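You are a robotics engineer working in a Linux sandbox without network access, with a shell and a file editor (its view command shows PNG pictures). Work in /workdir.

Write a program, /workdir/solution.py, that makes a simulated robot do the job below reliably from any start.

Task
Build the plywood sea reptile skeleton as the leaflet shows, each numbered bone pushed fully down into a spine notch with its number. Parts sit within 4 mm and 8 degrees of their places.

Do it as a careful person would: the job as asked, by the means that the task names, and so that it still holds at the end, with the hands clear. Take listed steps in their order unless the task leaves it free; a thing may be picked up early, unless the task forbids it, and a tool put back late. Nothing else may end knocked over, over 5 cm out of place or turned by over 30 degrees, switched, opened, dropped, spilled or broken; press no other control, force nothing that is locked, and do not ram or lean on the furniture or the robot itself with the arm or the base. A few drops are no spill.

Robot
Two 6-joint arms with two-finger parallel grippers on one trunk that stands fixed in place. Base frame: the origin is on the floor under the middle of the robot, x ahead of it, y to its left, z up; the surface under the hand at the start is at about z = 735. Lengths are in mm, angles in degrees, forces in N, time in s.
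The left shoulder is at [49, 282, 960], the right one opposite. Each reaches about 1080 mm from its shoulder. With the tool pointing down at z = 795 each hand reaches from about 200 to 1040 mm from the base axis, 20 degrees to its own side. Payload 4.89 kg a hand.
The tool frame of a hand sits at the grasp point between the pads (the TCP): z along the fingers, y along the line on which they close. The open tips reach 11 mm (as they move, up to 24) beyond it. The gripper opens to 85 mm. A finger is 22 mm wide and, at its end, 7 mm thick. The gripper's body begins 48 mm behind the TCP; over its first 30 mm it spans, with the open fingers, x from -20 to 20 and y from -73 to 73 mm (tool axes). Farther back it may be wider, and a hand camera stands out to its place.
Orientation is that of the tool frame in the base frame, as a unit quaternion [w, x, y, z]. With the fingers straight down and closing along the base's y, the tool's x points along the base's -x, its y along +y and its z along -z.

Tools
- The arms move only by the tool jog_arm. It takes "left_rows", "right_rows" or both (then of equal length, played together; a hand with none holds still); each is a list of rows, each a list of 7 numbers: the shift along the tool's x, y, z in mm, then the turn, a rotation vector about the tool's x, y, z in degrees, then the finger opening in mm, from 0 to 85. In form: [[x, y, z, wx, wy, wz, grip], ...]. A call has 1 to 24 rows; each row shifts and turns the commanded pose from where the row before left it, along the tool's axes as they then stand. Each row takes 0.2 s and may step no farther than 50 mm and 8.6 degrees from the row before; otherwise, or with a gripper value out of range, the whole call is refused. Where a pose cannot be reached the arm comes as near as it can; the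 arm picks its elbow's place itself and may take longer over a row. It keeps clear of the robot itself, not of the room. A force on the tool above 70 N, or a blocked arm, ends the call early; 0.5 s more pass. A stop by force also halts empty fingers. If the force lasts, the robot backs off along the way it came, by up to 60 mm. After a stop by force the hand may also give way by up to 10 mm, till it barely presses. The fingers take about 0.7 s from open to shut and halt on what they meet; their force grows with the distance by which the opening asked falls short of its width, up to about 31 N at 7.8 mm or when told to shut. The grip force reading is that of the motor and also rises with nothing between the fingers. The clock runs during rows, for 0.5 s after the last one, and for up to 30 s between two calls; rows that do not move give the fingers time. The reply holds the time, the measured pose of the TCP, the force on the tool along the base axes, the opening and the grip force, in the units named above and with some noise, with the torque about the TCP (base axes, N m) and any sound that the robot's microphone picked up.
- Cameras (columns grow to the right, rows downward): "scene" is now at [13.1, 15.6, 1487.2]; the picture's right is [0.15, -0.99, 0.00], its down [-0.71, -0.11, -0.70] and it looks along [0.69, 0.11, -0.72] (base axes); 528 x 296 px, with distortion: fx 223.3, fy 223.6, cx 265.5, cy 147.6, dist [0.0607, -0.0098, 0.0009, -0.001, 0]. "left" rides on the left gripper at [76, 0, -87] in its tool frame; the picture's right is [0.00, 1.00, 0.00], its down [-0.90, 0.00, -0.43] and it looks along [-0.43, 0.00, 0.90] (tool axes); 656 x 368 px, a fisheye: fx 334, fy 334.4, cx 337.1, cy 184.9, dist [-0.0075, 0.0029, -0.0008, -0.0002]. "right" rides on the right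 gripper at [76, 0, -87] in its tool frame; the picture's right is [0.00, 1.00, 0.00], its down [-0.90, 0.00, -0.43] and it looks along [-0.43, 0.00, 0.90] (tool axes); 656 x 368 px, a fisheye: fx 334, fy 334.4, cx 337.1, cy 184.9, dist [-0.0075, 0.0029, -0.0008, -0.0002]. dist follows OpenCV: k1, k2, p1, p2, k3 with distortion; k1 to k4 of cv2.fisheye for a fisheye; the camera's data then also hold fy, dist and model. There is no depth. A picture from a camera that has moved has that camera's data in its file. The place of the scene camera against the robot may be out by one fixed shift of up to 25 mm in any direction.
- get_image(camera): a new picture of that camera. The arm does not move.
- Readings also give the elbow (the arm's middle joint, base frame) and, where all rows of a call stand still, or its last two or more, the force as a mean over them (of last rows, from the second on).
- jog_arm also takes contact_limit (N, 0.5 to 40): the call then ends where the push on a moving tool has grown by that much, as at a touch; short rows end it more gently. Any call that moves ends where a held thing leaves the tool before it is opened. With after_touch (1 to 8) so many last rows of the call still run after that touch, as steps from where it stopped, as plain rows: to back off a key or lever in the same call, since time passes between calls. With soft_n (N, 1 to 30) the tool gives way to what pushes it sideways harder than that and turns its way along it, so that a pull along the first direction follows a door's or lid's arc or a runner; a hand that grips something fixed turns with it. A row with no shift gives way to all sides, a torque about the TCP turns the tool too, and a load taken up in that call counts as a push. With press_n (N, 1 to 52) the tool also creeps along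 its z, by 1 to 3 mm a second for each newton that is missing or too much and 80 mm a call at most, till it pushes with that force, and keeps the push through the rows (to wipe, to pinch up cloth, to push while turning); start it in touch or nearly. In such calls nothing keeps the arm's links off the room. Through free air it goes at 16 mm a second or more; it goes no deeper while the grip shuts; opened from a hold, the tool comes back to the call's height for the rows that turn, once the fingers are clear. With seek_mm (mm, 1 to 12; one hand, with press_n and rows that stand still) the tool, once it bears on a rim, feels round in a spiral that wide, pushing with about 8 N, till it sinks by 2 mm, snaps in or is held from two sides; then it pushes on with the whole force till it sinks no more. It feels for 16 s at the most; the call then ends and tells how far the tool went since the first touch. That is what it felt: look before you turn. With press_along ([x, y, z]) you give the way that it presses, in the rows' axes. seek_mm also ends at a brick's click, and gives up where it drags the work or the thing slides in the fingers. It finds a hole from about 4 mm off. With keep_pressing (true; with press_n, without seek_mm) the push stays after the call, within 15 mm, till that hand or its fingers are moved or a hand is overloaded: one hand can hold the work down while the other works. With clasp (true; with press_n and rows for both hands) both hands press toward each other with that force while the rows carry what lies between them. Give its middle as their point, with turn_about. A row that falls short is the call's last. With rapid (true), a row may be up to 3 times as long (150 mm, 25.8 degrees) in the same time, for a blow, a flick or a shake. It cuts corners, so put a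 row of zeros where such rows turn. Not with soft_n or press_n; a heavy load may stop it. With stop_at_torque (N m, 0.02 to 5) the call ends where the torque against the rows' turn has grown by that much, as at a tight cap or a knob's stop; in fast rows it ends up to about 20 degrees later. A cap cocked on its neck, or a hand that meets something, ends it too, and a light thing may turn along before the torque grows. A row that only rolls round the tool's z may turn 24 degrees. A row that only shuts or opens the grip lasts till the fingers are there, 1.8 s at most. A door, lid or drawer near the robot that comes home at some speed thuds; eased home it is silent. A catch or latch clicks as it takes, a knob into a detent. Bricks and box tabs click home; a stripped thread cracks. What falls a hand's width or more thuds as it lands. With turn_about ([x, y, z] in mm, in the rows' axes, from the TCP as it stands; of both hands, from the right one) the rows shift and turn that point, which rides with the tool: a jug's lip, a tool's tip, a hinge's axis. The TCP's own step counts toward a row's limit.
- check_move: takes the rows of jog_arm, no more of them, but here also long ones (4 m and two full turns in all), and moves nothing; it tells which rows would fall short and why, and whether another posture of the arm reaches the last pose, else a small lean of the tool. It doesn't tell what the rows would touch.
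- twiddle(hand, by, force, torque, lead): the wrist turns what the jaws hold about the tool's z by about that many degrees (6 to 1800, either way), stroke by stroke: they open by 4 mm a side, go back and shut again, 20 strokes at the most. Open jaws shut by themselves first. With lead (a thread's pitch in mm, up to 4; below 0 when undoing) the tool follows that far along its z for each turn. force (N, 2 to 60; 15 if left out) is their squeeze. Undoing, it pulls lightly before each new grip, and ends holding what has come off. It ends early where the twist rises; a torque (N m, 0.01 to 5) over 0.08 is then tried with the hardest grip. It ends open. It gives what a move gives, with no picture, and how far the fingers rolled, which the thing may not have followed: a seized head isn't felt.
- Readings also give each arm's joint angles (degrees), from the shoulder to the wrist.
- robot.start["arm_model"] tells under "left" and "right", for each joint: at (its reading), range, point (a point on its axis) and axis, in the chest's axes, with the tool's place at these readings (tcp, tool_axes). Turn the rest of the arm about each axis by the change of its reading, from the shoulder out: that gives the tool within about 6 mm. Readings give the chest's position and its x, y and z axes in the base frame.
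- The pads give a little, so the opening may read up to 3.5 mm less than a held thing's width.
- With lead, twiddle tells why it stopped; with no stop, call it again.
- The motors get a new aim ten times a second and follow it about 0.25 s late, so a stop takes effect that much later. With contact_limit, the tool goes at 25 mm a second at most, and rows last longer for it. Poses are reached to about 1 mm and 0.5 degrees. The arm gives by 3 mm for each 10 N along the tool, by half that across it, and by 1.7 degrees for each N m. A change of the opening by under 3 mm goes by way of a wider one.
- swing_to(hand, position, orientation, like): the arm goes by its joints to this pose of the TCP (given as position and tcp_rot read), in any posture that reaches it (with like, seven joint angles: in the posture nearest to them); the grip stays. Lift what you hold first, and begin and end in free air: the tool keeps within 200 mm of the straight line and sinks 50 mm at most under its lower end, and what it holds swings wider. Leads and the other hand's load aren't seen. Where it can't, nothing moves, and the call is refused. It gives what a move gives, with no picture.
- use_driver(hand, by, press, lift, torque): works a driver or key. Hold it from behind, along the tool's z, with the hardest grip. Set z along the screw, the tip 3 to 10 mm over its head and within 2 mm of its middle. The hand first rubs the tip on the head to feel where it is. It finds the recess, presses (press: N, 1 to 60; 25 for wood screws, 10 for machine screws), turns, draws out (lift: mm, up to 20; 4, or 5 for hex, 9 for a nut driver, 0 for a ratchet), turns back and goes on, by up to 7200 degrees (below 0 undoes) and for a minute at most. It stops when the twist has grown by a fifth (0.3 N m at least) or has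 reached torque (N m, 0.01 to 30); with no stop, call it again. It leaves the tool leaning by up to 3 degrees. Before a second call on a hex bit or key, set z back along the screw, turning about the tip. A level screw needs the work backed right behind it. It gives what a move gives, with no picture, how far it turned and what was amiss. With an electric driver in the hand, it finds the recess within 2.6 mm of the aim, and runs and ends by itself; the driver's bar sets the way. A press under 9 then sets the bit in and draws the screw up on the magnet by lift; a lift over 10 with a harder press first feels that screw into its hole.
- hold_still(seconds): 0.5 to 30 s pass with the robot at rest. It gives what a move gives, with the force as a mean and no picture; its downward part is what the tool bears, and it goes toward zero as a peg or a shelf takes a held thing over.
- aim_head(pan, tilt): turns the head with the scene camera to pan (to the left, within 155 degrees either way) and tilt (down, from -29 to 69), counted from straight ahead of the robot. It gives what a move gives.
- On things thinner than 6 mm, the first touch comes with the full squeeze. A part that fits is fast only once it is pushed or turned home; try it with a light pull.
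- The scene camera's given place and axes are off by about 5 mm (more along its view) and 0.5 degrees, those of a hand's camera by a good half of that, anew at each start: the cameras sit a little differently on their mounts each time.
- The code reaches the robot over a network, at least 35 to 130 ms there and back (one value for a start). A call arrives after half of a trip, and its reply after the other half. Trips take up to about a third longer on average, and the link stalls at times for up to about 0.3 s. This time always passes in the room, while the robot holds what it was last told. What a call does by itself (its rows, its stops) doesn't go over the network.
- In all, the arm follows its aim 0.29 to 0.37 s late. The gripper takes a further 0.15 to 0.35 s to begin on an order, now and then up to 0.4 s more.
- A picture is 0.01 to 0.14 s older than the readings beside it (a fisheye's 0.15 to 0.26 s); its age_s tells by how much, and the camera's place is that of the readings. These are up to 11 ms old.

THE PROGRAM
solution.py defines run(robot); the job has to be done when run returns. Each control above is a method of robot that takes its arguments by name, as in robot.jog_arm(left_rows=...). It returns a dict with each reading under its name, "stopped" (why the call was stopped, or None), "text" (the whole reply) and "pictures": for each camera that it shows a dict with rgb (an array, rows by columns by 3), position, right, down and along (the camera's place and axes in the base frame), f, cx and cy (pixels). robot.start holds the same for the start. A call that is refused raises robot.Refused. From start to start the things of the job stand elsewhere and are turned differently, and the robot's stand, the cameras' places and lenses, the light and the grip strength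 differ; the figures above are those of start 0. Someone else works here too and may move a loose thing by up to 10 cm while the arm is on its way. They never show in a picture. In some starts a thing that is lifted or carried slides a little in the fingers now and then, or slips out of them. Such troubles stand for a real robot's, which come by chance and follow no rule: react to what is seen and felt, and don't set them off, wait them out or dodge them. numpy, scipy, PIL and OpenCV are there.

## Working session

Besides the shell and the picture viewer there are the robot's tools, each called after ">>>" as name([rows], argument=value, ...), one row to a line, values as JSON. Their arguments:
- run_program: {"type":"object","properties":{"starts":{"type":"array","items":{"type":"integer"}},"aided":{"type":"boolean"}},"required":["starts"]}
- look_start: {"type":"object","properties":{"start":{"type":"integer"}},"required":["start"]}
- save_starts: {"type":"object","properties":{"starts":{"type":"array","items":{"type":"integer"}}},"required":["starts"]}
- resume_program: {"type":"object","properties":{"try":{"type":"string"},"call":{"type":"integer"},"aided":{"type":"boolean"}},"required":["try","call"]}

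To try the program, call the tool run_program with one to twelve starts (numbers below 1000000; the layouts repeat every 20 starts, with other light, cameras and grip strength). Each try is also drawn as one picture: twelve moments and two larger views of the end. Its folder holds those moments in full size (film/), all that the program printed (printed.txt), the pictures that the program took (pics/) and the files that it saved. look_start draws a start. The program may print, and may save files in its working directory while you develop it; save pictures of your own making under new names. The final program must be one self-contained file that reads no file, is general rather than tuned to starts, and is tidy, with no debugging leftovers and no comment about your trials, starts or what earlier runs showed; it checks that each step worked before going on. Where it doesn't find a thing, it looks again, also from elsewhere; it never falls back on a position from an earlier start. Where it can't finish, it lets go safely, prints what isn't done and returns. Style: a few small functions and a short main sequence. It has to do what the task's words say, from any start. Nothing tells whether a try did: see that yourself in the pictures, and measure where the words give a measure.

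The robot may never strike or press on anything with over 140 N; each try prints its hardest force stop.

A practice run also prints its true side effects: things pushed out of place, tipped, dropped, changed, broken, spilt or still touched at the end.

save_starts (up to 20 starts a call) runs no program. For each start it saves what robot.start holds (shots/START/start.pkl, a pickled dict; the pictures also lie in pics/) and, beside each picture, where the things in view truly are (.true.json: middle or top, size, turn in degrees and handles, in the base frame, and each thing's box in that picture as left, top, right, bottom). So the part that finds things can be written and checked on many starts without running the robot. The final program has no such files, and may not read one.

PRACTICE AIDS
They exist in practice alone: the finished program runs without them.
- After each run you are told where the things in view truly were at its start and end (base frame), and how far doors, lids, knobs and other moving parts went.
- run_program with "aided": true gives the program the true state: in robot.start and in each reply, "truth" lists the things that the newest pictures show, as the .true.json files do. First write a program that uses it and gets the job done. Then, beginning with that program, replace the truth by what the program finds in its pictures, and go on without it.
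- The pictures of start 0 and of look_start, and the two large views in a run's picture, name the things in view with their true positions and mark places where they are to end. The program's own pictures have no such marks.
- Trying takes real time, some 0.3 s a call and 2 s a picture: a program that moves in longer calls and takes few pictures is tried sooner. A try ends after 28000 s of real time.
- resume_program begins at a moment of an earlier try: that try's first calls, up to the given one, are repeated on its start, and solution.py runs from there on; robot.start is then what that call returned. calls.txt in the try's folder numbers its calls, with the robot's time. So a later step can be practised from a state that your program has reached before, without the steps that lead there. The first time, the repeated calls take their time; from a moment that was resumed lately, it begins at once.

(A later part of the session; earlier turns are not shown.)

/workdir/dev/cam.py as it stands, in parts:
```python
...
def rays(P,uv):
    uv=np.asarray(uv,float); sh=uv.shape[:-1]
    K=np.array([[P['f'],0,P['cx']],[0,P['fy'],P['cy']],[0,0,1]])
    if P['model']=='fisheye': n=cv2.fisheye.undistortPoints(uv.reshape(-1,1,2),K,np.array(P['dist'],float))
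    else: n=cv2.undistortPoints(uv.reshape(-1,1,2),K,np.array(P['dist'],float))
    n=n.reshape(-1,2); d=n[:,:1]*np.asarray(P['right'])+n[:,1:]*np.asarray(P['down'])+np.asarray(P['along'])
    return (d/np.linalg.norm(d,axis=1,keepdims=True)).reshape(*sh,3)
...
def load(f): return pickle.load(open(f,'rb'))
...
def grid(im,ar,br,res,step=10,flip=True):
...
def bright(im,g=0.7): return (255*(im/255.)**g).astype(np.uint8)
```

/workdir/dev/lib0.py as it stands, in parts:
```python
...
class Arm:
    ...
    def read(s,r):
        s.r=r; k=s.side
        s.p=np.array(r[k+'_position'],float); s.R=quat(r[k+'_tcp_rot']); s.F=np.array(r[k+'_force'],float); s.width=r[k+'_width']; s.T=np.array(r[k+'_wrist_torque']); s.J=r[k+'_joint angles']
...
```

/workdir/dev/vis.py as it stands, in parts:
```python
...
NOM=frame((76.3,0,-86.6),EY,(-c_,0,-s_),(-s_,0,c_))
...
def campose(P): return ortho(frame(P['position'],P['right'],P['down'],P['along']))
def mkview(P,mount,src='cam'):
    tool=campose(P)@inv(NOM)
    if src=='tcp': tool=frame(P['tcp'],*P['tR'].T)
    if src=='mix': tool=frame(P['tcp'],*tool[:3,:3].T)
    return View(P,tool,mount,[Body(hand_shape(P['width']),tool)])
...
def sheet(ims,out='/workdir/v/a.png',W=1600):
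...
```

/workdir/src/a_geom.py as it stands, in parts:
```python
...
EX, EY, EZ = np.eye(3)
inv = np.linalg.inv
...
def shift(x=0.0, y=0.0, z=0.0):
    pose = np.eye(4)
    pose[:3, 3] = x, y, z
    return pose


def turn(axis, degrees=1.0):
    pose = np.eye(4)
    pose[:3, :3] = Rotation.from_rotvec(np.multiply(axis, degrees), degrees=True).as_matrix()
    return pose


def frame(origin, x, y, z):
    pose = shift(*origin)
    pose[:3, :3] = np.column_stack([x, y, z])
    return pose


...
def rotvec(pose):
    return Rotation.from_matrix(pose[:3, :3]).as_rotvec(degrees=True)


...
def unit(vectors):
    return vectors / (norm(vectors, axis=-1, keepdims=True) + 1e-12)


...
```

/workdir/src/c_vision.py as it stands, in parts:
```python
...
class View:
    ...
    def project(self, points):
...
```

View /workdir/start0/pics/000_scene.png

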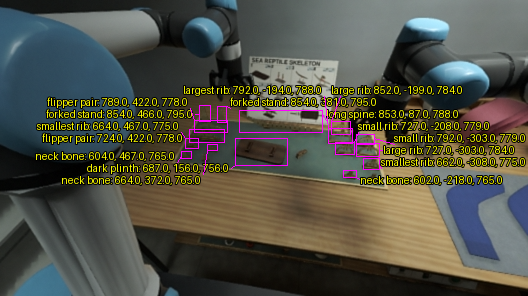

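```bash
cd /workdir && cat > dev/t4.py <<'E'
exec(open('/workdir/dev/vis.py').read())
ims=[]
for n in ['sk0','sk1','sk2','sp0','pl0','rib50']:
    P=load(f'runs/008_start3/{n}.pkl'); ims.append(bright(P['rgb'],0.7)[::-1,::-1]); print(n,P['position'],P['along'])
sheet(ims,W=1312)
E
python3 dev/t4.py; cat dev/e4.py dev/e5.py
```

```text
sk0 [ 556.8 -211.1  900. ] [ 0.1  0.  -1. ]
sk1 [ 469.1 -210.6  850.4] [ 0.71  0.   -0.7 ]
sk2 [ 568.1 -300.4  850.9] [ 0.    0.71 -0.7 ]
sp0 [599.   99.5 899.1] [ 0.77 -0.   -0.63]
pl0 [ 551.   -10.1 1011.2] [ 0.43  0.   -0.9 ]
rib50 [595.6  99.9 905.5] [-0.01 -0.94 -0.34]
def run(robot):
    L=Arm(robot,'left'); Rr=Arm(robot,'right')
    T=robot.start['truth']; log=open('log.txt','w')
    def rel(A,name):
        c=[t for t in A.r['truth'] if t['name']==name]
        if not c: return np.zeros(3),0
        t=min(c,key=lambda t:np.linalg.norm(np.array(t['centre'])-A.p))
        return A.R.T@(np.array(t['centre'])-A.p),t['tilt']
    def trial(A,t,k):
        name=t['name']; c=np.array(t['centre']); top=t['foot_top_z'][1]
        sg=1 if A.side=='left' else -1
        edge=(k%3==2) and 'stand' not in name
        R=rz(t['yaw']+90+(0 if edge else -90*sg))@DOWN
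        z=top+(10 if edge else 7)
        A.go([c[0],c[1],900],R,grip=28 if edge else 18); A.go(A.cp+np.array([c[0],c[1],z])-A.p,step=25,still=1)
        A.go(grip=0); r0,t0=rel(A,name); tt=A.r['time']; p0=A.cp.copy()
        e=np.array([430+35*k,sg*(60+20*(k%3)),900])
        way=[p0+[0,0,40],p0+[0,0,80],[c[0],c[1],950]]+[np.array([c[0],c[1],950])*(1-f)+f*(e+[0,0,50]) for f in (.33,.66,1)]+[e,e,e,e+[0,0,-10]]
        out=[]
        for p in way:
            A.go(p,step=25); r,tl=rel(A,name); d=r-r0
            out.append(f"{A.r['time']-tt:.1f}s"+(f" {d.round(0)} t{tl} w{A.width} {(A.r['stopped'] or '')[:70]}" if np.abs(d).max()>1.9 or tl>2 else ''))
            if A.width<2: break
        print(k,A.side,name,'edge' if edge else 'face',f'T{tt:.0f}',' | '.join(out),file=log)
        A.go(grip=30); A.go(A.cp+[0,0,40])
    B=[t for t in T if t['size'][1]==4 and 'spine' not in t['name']]; yc=[t for t in T if 'spine' in t['name']][0]['centre'][1]
    for k,t in enumerate([t for t in B if t['centre'][1]>yc]): trial(L,t,k)
    L.go([500,400,1000],DOWN)
    for k,t in enumerate([t for t in B if t['centre'][1]<yc]): trial(Rr,t,k)
    Rr.go([560,-60,1000],DOWN,grip=85); Rr.pic('end')
def run(robot):
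    L=Arm(robot,'left'); Rr=Arm(robot,'right')
    T=robot.start['truth']; log=open('log.txt','w')
    Rr.go([520,-380,1000])
    k=0
    for yaw,pitch,d in [(0,0,260),(0,-20,170),(0,20,200),(-50,0,200),(-100,0,200),(-100,-25,170),(50,0,200),(90,10,230)]:
        R=rz(yaw)@ry(-pitch)@DOWN; al=R@np.array([-.43,0,.9]); al=R@np.array([-.25,0,.97])
        p,R=campose(np.array([618,-9,760])-d*al,pitch,yaw); L.go(p,R,still=2); L.pic(f'pl{k}'); k+=1
    for i,(c,pi,ya) in enumerate([([600,100,900],25,0),([600,-30,900],25,0),([600,-160,900],25,0),([640,-30,960],-10,0),([640,120,930],15,-50),([640,-130,930],15,50),([600,-30,1100],-15,0)]):
        L.go(*campose(c,pi,ya),still=2); L.pic(f'sp{i}')
    L.go([560,130,930],DOWN)
    for g in (85,40,22,14,4,0):
        L.go([560,130,775],grip=g); L.go([560,130,745],step=3,contact_limit=4); L.go(still=3); print('touch',g,L.width,L.p,L.F,file=log); L.go([560,130,780])
    L.go([560,130,930],rz(-90)@DOWN)
    Rr.go(*campose([560,-90,950],50,90),still=2)
    for g in (0,14,30,85): L.go(grip=g,still=2); pickle.dump((L.p,L.R,L.width),open(f'g{g}_tool.pkl','wb')); Rr.pic(f'g{g}')
    L.go([560,130,930],DOWN,grip=14,still=2); pickle.dump((L.p,L.R,L.width),open(f'gs_tool.pkl','wb')); Rr.pic('gs')
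    Rr.go([520,-380,1000],DOWN)
    def show(A,B,c,top,name,k,depth=0):
        sg=1 if A.side=='left' else -1
        A.go([c[0],c[1],900],DOWN,grip=34); exact(A,np.array([c[0],c[1],top+11.-depth]),step=25); A.go(grip=0); A.go([c[0],c[1],950]); 
        A.go([600,-30+sg*40,930],rz(-90*sg)@DOWN,still=2); A.pic(name+'_own')
        for j,dx in enumerate((0,45)):
            B.go(*campose([600+dx,-30-sg*130,905],45,90*sg),still=2); P=B.pic(f'{name}{j}')
        pickle.dump((A.p,A.R,A.width),open(name+'_tool.pkl','wb'))
        B.go(B.cp+[0,-sg*100,30]); A.go([330+k*25,sg*200,900],DOWN); A.go([330+k*25,sg*200,top+15]); A.go(grip=40); A.go(A.cp+[0,0,120])
    def get(n,f): 
        t=f([t for t in T if t['name']==n],key=lambda t:t['centre'][1]); return t['centre'],t['foot_top_z'][1]
    show(L,Rr,*get('forked stand',max),'stand',0)
    show(L,Rr,*get('flipper pair',max),'flipper',1)
    show(L,Rr,*get('smallest rib',max),'rib3',2)
    show(L,Rr,*get('neck bone',max),'neck',3)
    show(L,Rr,[494,259],784,'tail',4)
    L.go([520,300,1000],DOWN,grip=85); Rr.go([520,-380,1000],DOWN)
    show(Rr,L,*get('largest rib',max),'rib6',0)
    show(Rr,L,*get('large rib',max),'rib5',1)
    show(Rr,L,*get('small rib',max),'rib4',2)
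    L.go([520,300,1000],DOWN,grip=85)
    for i,(c,pi,ya) in enumerate([([560,-210,900],-20,0),([470,-210,850],20,0),([570,-300,850],20,90)]):
        Rr.go(Rr.cp+[0,0,60],grip=85); Rr.go(*campose(c,pi,ya),still=2); P=Rr.pic(f'sk{i}')
        print([t for t in Rr.robot.get_image(camera='right')['truth'] if t['name'] in ('reptile skull','tail bone','skeleton leaflet')],file=log)
```

View /workdir/v/a.png

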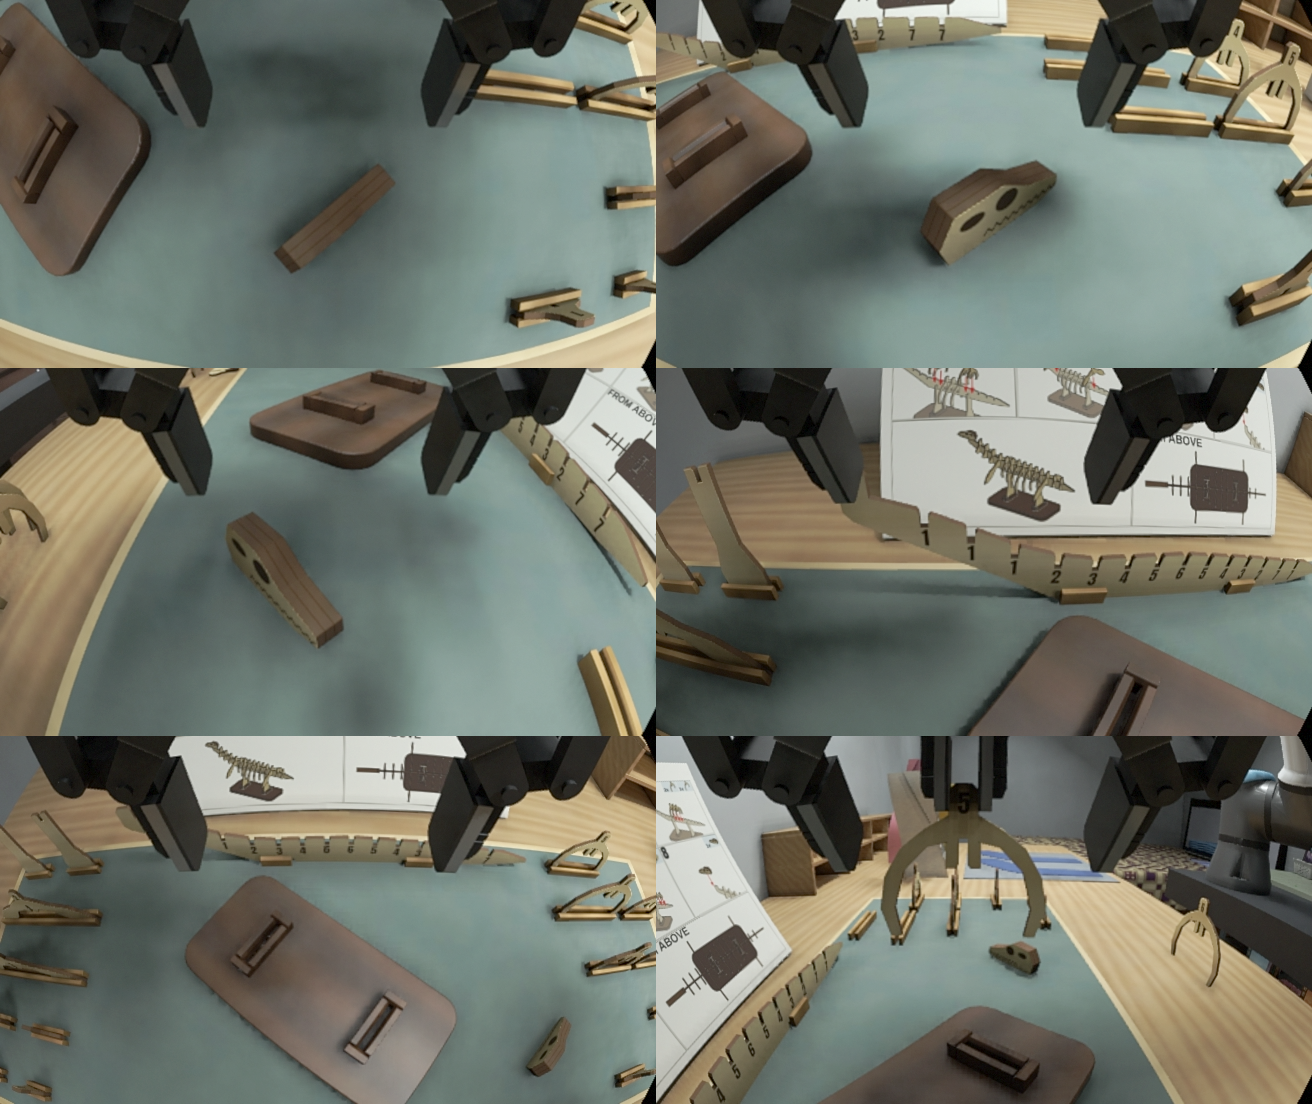

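```bash
cd /workdir && cat > dev/t5.py <<'E'
import pickle,numpy as np
np.set_printoptions(suppress=True,precision=1,linewidth=170)
import json,collections
acc=collections.defaultdict(list)
for s in range(20):
    T=[]
    for c in ('scene','left','right'):
        T+=json.load(open(f'shots/{s}/pics/000_{c}.true.json'))['things']
    U={}
    for t in T: U[(t['name'],tuple(t['centre']))]=t
    T=list(U.values())
    sp=[t for t in T if t['name']=='long spine'][0]; pl=[t for t in T if 'plinth' in t['name']]
    st=sorted([t for t in T if 'rib' in t['name'] or 'stand' in t['name'] or 'flip' in t['name'] or 'bone' in t['name']],key=lambda t:t['centre'][1])
    a=np.radians(sp['yaw']+90); R=np.array([[np.cos(a),-np.sin(a)],[np.sin(a),np.cos(a)]])
    if s==0: ref=[(t['name'],(np.array(t['centre'][:2])-sp['centre'][:2])) for t in st]
    A=[];B=[]
    for n,p in ref:
        c=[t for t in st if t['name']==n and np.linalg.norm(np.array(t['centre'][:2])-sp['centre'][:2]-R@p)<15]
        if c: A.append(p);B.append(c[0]['centre'][:2])
    A=np.array(A+[[0,0]]);B=np.array(B+[sp['centre'][:2]]); A0=A-A.mean(0);B0=B-B.mean(0)
    a=np.arctan2((A0[:,0]*B0[:,1]-A0[:,1]*B0[:,0]).sum(),(A0*B0).sum()); R=np.array([[np.cos(a),-np.sin(a)],[np.sin(a),np.cos(a)]]); o=B.mean(0)-R@A.mean(0)
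    for t in st:
        q=R.T@(np.array(t['centre'][:2])-o); acc[(t['name'],int(round(q[0]/63)),int(q[1]>0),int(abs(q[1])>350))].append(q)
    sk=[t for t in T if 'skull' in t['name']]; lf=[t for t in T if 'leaflet' in t['name']]
    print(s,'spine',o.round(0),round(np.degrees(a),1),'plinth',[(R.T@(np.array(t['centre'][:2])-o)).round(0).tolist()+[t['yaw'],t['tilt']] for t in pl],'skull',[(t['centre'],t['size'],t['yaw']) for t in sk],'leaf',[((R.T@(np.array(t['centre'][:2])-o)).round(0),t['size'],t['yaw'],t['foot_top_z']) for t in lf])
for k,v in sorted(acc.items()): print(k,len(v),np.mean(v,0),np.std(v,0))
E
python3 dev/t5.py; cat runs/008_start3/log.txt | tail -4
```

```text
0 spine [853.  87.] 0.0 plinth [[-166.0, 69.0, -97.0, 0]] skull [] leaf []
1 spine [753.  80.] -0.1 plinth [[-342.0, -32.0, 1.0, 3]] skull [] leaf []
2 spine [737.  51.] 0.1 plinth [[-220.0, -91.0, -152.0, 0]] skull [] leaf []
3 spine [746. -34.] 0.6 plinth [[-128.0, 26.0, -127.0, 0]] skull [] leaf []
4 spine [901.  21.] -0.3 plinth [[-279.0, 115.0, -143.0, 0]] skull [] leaf []
5 spine [807. -44.] 0.2 plinth [[-347.0, 84.0, -61.0, 3]] skull [] leaf []
6 spine [721.  83.] -4.6 plinth [[-249.0, 29.0, 131.0, 0]] skull [] leaf []
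7 spine [785. -68.] 1.0 plinth [[-347.0, -0.0, 71.0, 4]] skull [] leaf []
8 spine [905. 106.] 0.2 plinth [[-227.0, 69.0, -103.0, 0]] skull [] leaf []
9 spine [726. 127.] 2.3 plinth [[-276.0, -129.0, 68.0, 0]] skull [] leaf []
10 spine [785.  83.] 0.7 plinth [[-314.0, 42.0, 127.0, 4]] skull [] leaf []
11 spine [741.  25.] 0.2 plinth [[-206.0, 91.0, -141.0, 0]] skull [] leaf []
12 spine [757.  54.] 0.0 plinth [[-191.0, 20.0, -21.0, 0]] skull [] leaf []
13 spine [848.  11.] -0.1 plinth [[-165.0, -63.0, -161.0, 0]] skull [] leaf []
14 spine [752. 108.] 0.9 plinth [[-146.0, 131.0, -156.0, 0]] skull [] leaf []
15 spine [798. -64.] 0.6 plinth [[-327.0, 29.0, 166.0, 3]] skull [] leaf []
16 spine [735.  41.] 3.1 plinth [[-326.0, -35.0, -5.0, 3]] skull [] leaf []
17 spine [731. -16.] 2.0 plinth [[-259.0, 172.0, 175.0, 0]] skull [] leaf []
18 spine [786.   5.] 0.1 plinth [[-108.0, 31.0, 75.0, 0]] skull [] leaf []
19 spine [716.  94.] 3.2 plinth [[-291.0, 175.0, -177.0, 4]] skull [] leaf []
('flipper pair', -2, 1, 0) 20 [-129.   334.6] [0.3 0.3]
('flipper pair', -1, 1, 0) 20 [-64.  334.6] [0.3 0.3]
('forked stand', 0, 1, 0) 20 [  0.8 294.3] [0.2 0.3]
('forked stand', 0, 1, 1) 20 [  1.1 379.3] [0.2 0.3]
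('large rib', -2, 0, 1) 20 [-126.2 -390.3] [0.2 0.3]
('large rib', 0, 0, 0) 20 [  -0.9 -285.6] [0.2 0.3]
('largest rib', -1, 0, 0) 20 [ -60.9 -280.5] [0.2 0.3]
('neck bone', -4, 0, 0) 20 [-251.  -304.8] [0.2 0.2]
('neck bone', -4, 1, 1) 20 [-248.9  380.2] [0.2 0.2]
('neck bone', -3, 1, 0) 20 [-189.2  284.9] [0.3 0.3]
('small rib', -2, 0, 0) 20 [-125.9 -295.3] [0.2 0.2]
('small rib', -1, 0, 1) 20 [ -61.1 -390.5] [0.2 0.3]
('smallest rib', -3, 0, 1) 20 [-191.1 -395.1] [0.2 0.3]
('smallest rib', -3, 1, 1) 20 [-188.8  379.9] [0.2 0.3]
touch 0 0.0 [559.9 130.  767.8] [-0.7 -0.2  1.3]
[]
[]
[]
```

```bash
cd /workdir && cat > dev/t6.py <<'E'
exec(open('/workdir/dev/vis.py').read())
mL,mR,pl,sp=load('dev/cal3.pkl')
print(mL,mR,pl,sp,sep='\n')
def rect(v,o,a,b,ar,br,res):
    u=np.arange(ar[0],ar[1],res); w=np.arange(br[0],br[1],res)
    X=np.asarray(o,float)+u[None,:,None]*np.asarray(a,float)+w[:,None,None]*np.asarray(b,float)
    m=v.project(X).astype(np.float32)
    return cv2.remap(v.rgb,m[...,0],m[...,1],cv2.INTER_CUBIC)
mL=mL if isinstance(mL,list) else [mL]
v=mkview(load('runs/008_start3/sp6.pkl'),mL,'mix')
T=shift(746,-34,744)@turn(EZ,0.77)
im=rect(v,T[:3,3],-T[:3,1],T[:3,0],(-480,480),(-330,100),0.6)
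sheet([grid(bright(im),(-480,480),(-330,100),0.6,step=50)])
E
python3 dev/t6.py
```

```text
[array([[  0.01,  -0.9 ,  -0.43,  73.71],
       [  1.  ,   0.01,   0.  ,  -0.38],
       [  0.  ,  -0.43,   0.9 , -85.38],
       [  0.  ,   0.  ,   0.  ,   1.  ]])]
[array([[ -0.  ,  -0.9 ,  -0.43,  79.96],
       [  1.  ,  -0.  ,  -0.  ,  -0.68],
       [ -0.  ,  -0.43,   0.9 , -90.62],
       [  0.  ,   0.  ,   0.  ,   1.  ]])]
[[ -0.61   0.8    0.   617.73]
 [ -0.8   -0.61   0.    -9.32]
 [  0.    -0.     1.   743.44]
 [  0.     0.     0.     1.  ]]
[[ -0.01  -1.    -0.   746.24]
 [  1.    -0.01  -0.   -39.49]
 [  0.    -0.     1.   743.7 ]
 [  0.     0.     0.     1.  ]]
```

View /workdir/v/a.png

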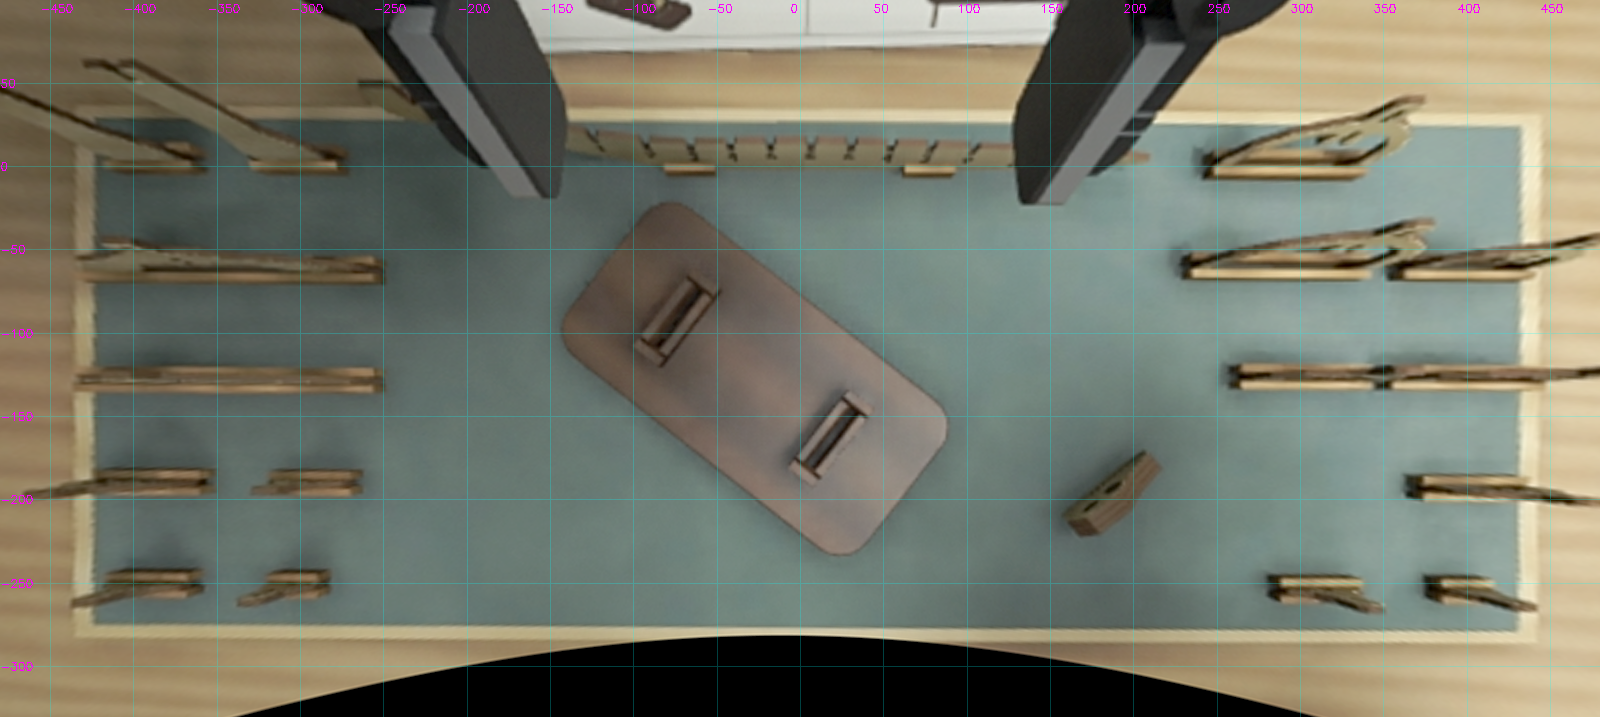

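```bash
cd /workdir && cat > dev/t7.py <<'E'
exec(open('/workdir/dev/vis.py').read())
import json
for s in range(0,20,2):
    S=load(f'shots/{s}/start.pkl')
    out=[]
    for side in ('left','right'):
        q=S[side+'_tcp_rot']; tool=shift(*S[side+'_position']); tool[:3,:3]=Rotation.from_quat(q,scalar_first=True).as_matrix()
        P=S['pictures'][side]; M=inv(tool)@campose(P); out+=[M[:3,3],rotvec(inv(NOM)@M),round(P['f']),P['rgb'].shape[:2]]
    T=json.load(open(f'shots/{s}/pics/000_scene.true.json'))['things']
    print(s,*out,[t['foot_top_z'] for t in T if 'spine' in t['name']],S['left_position'],S['right_position'],q, S['chest position'])
print(S.keys()); print(S['arm_model']['left']); print(S['text'][:1500])
E
python3 dev/t7.py
```

```text
0 [ 76.7  -1.2 -86.8] [-0.01  0.02  0.02] 334 (368, 656) [ 76.4  -0.6 -86.5] [-0.03  0.04  0.02] 334 (368, 656) [[744.0, 833.0]] [652.2, 236.8, 1039.6] [523.9, -199.4, 1029.8] [0.0, 0.0, 1.0, 0.0] [0.1, 0.0, 960.2]
2 [ 76.8  -0.6 -86.7] [ 0.01 -0.05 -0.08] 334 (368, 656) [ 76.5  -0.2 -86.3] [ 0.03 -0.05 -0.06] 334 (368, 656) [[744.0, 833.0]] [545.1, 130.4, 1052.0] [598.5, -409.4, 1072.1] [0.0, 0.0, 1.0, 0.0] [0.0, 0.0, 960.0]
4 [ 77.4   0.1 -86.7] [ 0.   -0.08  0.02] 334 (368, 656) [ 76.6  -0.2 -86.2] [ 0.03 -0.09  0.05] 334 (368, 656) [[744.0, 833.0]] [567.1, 231.2, 1037.4] [540.7, -262.6, 993.1] [0.0, 0.0, 1.0, 0.0] [-0.1, -0.2, 960.1]
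6 [ 77.    1.1 -86.7] [ 0.08  0.1  -0.08] 334 (368, 656) [ 77.3   0.6 -86.4] [ 0.05  0.08 -0.08] 334 (368, 656) [[744.0, 833.0]] [523.4, 200.7, 1029.9] [639.1, -339.9, 1042.0] [0.0, 0.0, 1.0, 0.0] [-0.0, 0.0, 960.1]
8 [ 77.2   1.2 -86.9] [-0.02 -0.03  0.  ] 334 (368, 656) [ 76.9   0.2 -86.4] [-0.   -0.    0.02] 334 (368, 656) [[744.0, 833.0]] [645.2, 306.7, 1064.3] [624.8, -270.1, 1036.5] [0.0, 0.0, 1.0, 0.0] [0.1, -0.1, 960.1]
10 [ 77.2   -0.95 -87.1 ] [-0.06 -0.08  0.03] 334 (368, 656) [ 76.6   -0.32 -86.1 ] [-0.08 -0.07  0.03] 334 (368, 656) [[744.0, 833.0]] [538.8, 154.7, 1056.5] [628.8, -379.3, 1069.9] [0.0, -0.001, 1.0, -0.001] [0.1, 0.1, 960.1]
12 [ 74.8   0.5 -86.7] [ 0.06  0.02 -0.08] 334 (368, 656) [ 76.    0.4 -86.1] [ 0.07  0.04 -0.04] 334 (368, 656) [[744.0, 833.0]] [545.3, 129.7, 1088.1] [548.7, -337.4, 1030.2] [0.0, 0.0, 1.0, 0.0] [0.0, 0.1, 959.9]
14 [ 76.1  -1.2 -86.5] [ 0.11 -0.01  0.02] 334 (368, 656) [ 76.   -0.3 -86.2] [0.12 0.01 0.05] 334 (368, 656) [[744.0, 833.0]] [615.3, 282.0, 1058.7] [600.7, -217.3, 1072.9] [0.0, 0.0, 1.0, 0.0] [0.1, -0.1, 960.1]
16 [ 76.8   1.1 -86.6] [ 0.07 -0.1  -0.03] 334 (368, 656) [ 76.9   0.4 -86.3] [ 0.08 -0.09 -0.01] 334 (368, 656) [[744.0, 833.0]] [553.6, 87.2, 1071.8] [520.5, -300.8, 1082.9] [0.0, 0.0, 1.0, 0.0] [0.0, -0.1, 960.1]
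18 [ 77.1  -0.5 -86.7] [-0.01 -0.09 -0.  ] 334 (368, 656) [ 76.6  -0.6 -86.2] [-0.01 -0.08  0.01] 334 (368, 656) [[744.0, 833.0]] [554.7, 78.9, 1055.3] [544.9, -301.9, 1033.8] [0.0, 0.0, 1.0, 0.0] [-0.1, 0.1, 960.1]
dict_keys(['stopped', 'text', 'time', 'left_position', 'left_tcp_rot', 'left_force', 'left_wrist_torque', 'left_width', 'left_gripper_force', 'left_joint angles', 'left_elbow', 'right_position', 'right_tcp_rot', 'right_force', 'right_wrist_torque', 'right_width', 'right_gripper_force', 'right_joint angles', 'right_elbow', 'chest position', 'chest axes', 'head pan, tilt', 'pictures', 'arm_model'])
{'at': [21.7, 13.79, 0.0, 87.31, 101.09, 89.99, 21.7], 'range': [[-170.0, 170.0], [-95.0, 112.0], [0.0, 0.0], [2.0, 164.0], [-66.0, 273.0], [-170.0, 170.0], [-175.0, 175.0]], 'point': [[60.0, 420.0, 0.0], [9.0, 291.8, 0.0], [9.0, 291.8, 0.0], [151.5, 376.0, 412.8], [508.9, 233.8, 337.3], [462.0, 115.8, 337.3], [554.9, 78.8, 237.3]], 'axis': [[0.0, 0.0, -1.0], [0.3698, 0.9291, 0.0], [0.0, 0.0, 0.0], [0.3698, 0.9291, 0.0], [-0.3698, -0.9291, 0.0], [0.9291, -0.3698, -0.0001], [0.0002, 0.0001, 1.0]], 'slides': [False, False, False, False, False, False, False], 'tcp': [554.8, 78.8, 95.2], 'tool_axes': [[-1.0, 0.0, 0.0002], [0.0, 1.0, -0.0001], [-0.0002, -0.0001, -1.0]]}
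time: 0.0
left_position: [554.7, 78.9, 1055.3]
left_tcp_rot: [0.0, 0.0, 1.0, 0.0]
left_force: [0.3, 0.7, -0.9]
left_wrist_torque: [-0.03, 0.0, 0.01]
left_width: 85.1
left_gripper_force: 0.1
left_joint angles: [21.7, 13.8, 0.0, 87.3, 101.1, 90.0, 21.7]
left_elbow: [151.1, 374.3, 1376.3]
right_position: [544.9, -301.9, 1033.8]
right_tcp_rot: [0.0, 0.0, 1.0, 0.0]
right_force: [-0.2, 0.1, -0.4]
right_wrist_torque: [0.01, 0.02, -0.04]
right_width: 84.9
right_gripper_force: 0.1
right_joint angles: [-1.9, 0.6, 0.0, 105.6, 106.2, 90.0, -1.9]
right_elbow: [60.8, -412.9, 1387.6]
chest position: [-0.1, 0.1, 960.1]
chest axes: [[1.0, 0.0, 0.0], [0.0, 1.0, 0.0], [0.0, 0.0, 1.0]]
head pan, tilt: [-4.9, 49.0]
```

```bash
cd /workdir && cat >> dev/vis.py <<'E'
def rect(v,o,a,b,ar,br,res):
    u=np.arange(ar[0],ar[1],res); w=np.arange(br[0],br[1],res)
    X=np.asarray(o,float)+u[None,:,None]*np.asarray(a,float)+w[:,None,None]*np.asarray(b,float)
    m=v.project(X).astype(np.float32)
    return cv2.remap(v.rgb,m[...,0],m[...,1],cv2.INTER_CUBIC)
def hit(v,uv,z):
    from cam import rays
    P=dict(v.data); M=v.pose; P.update(position=M[:3,3],right=M[:3,0],down=M[:3,1],along=M[:3,2]); d=rays(P,uv)
    return M[:3,3]+d*((z-M[2,3])/d[...,2])[...,None]
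E
cat > dev/t8.py <<'E'
exec(open('/workdir/dev/vis.py').read())
mL,mR,pl,sp=load('dev/cal3.pkl')
V=[mkview(load(f'runs/008_start3/sk{i}.pkl'),mR,'mix') for i in range(3)]
un=lambda x,y:(655-x,367-y)
a=hit(V[1],un(945-656,264),744); b=hit(V[1],un(1056-656,186),744); print(a,b)
d=unit(b-a); n=np.cross(EZ,d)
im=rect(V[1],a,d,EZ,(-10,75),(-5,35),0.07)
a2=hit(V[2],un(318,647-368),744); print(a2, (a2-a)@d,(a2-a)@n)
im2=rect(V[0],a+[0,0,15],d,n,(-10,75),(-8,20),0.07)
sheet([grid(bright(im),(-10,75),(-5,35),0.07,step=5),grid(bright(im2),(-10,75),(-8,20),0.07,step=5)],W=1220)
E
python3 dev/t8.py
```

```text
[ 530.77 -199.72  744.  ] [ 571.91 -249.23  744.  ]
[ 569.52 -244.53  744.  ] 59.220872647368026 1.165942041725454
```

View /workdir/v/a.png

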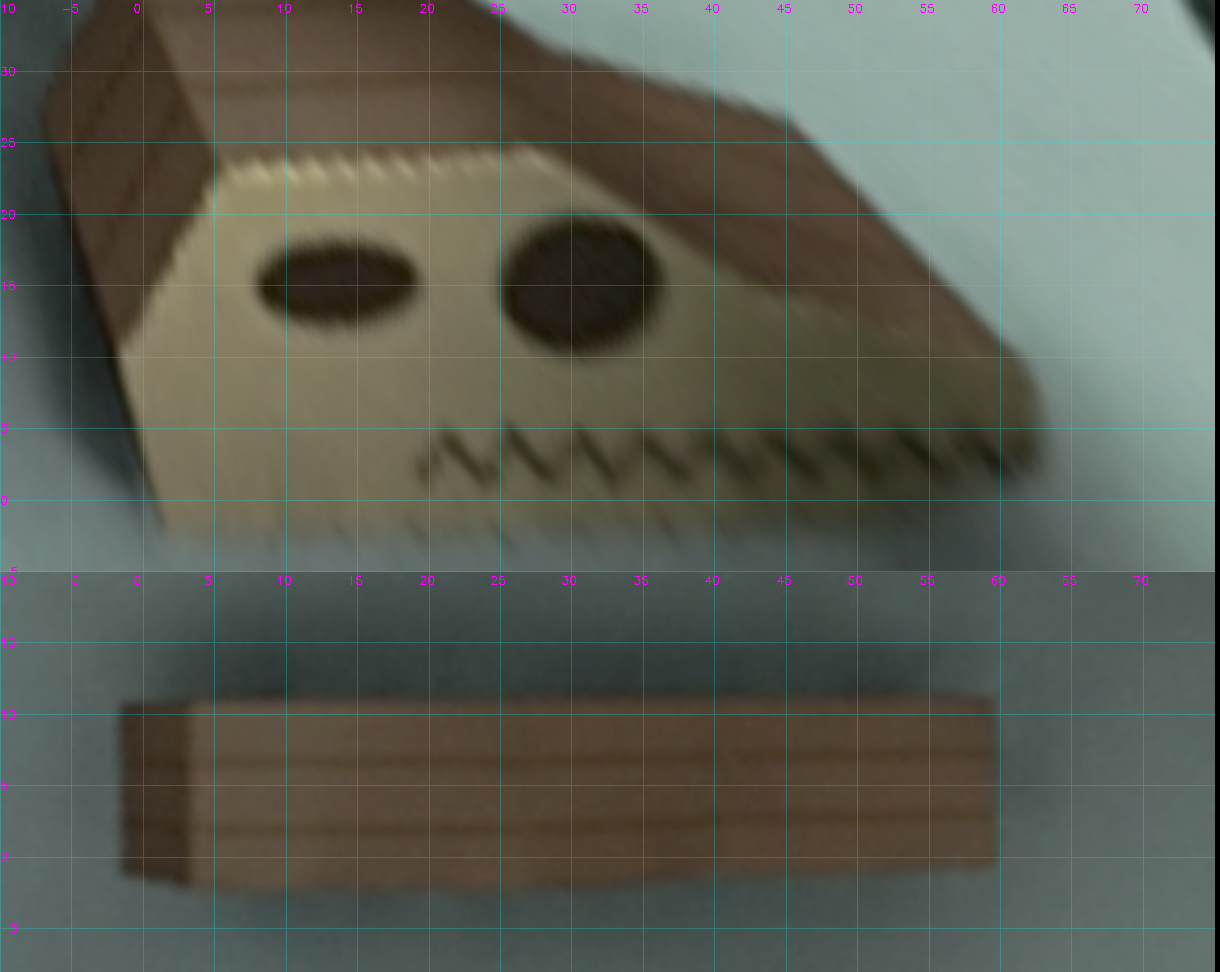

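```bash
cd /workdir && cat > dev/t9.py <<'E'
exec(open('/workdir/dev/vis.py').read())
mL,mR,pl,sp=load('dev/cal3.pkl')
ims=[]
for n in ('gs','g30'):
    v=mkview(load(f'runs/008_start3/{n}.pkl'),mR,'mix'); p,R,w=load(f'runs/008_start3/{n}_tool.pkl'); T=frame(p,*R.T)
    if n=='gs': im=rect(v,p,R[:,0],-R[:,2],(-80,140),(-30,200),0.4); ims.append(grid(bright(im,0.5),(-80,140),(-30,200),0.4,step=20))
    else: im=rect(v,p,R[:,1],-R[:,2],(-110,110),(-30,200),0.4); ims.append(grid(bright(im,0.5),(-110,110),(-30,200),0.4,step=20))
v=mkview(load(f'runs/008_start3/pl4.pkl'),mL,'mix')
im=cv2.imread(sorted(__import__('glob').glob('runs/008_start3/film/*'))[3])[...,::-1]; print(im.shape)
sheet(ims+[im],W=1120)
E
python3 dev/t9.py
```

```text
(400, 640, 3)
```

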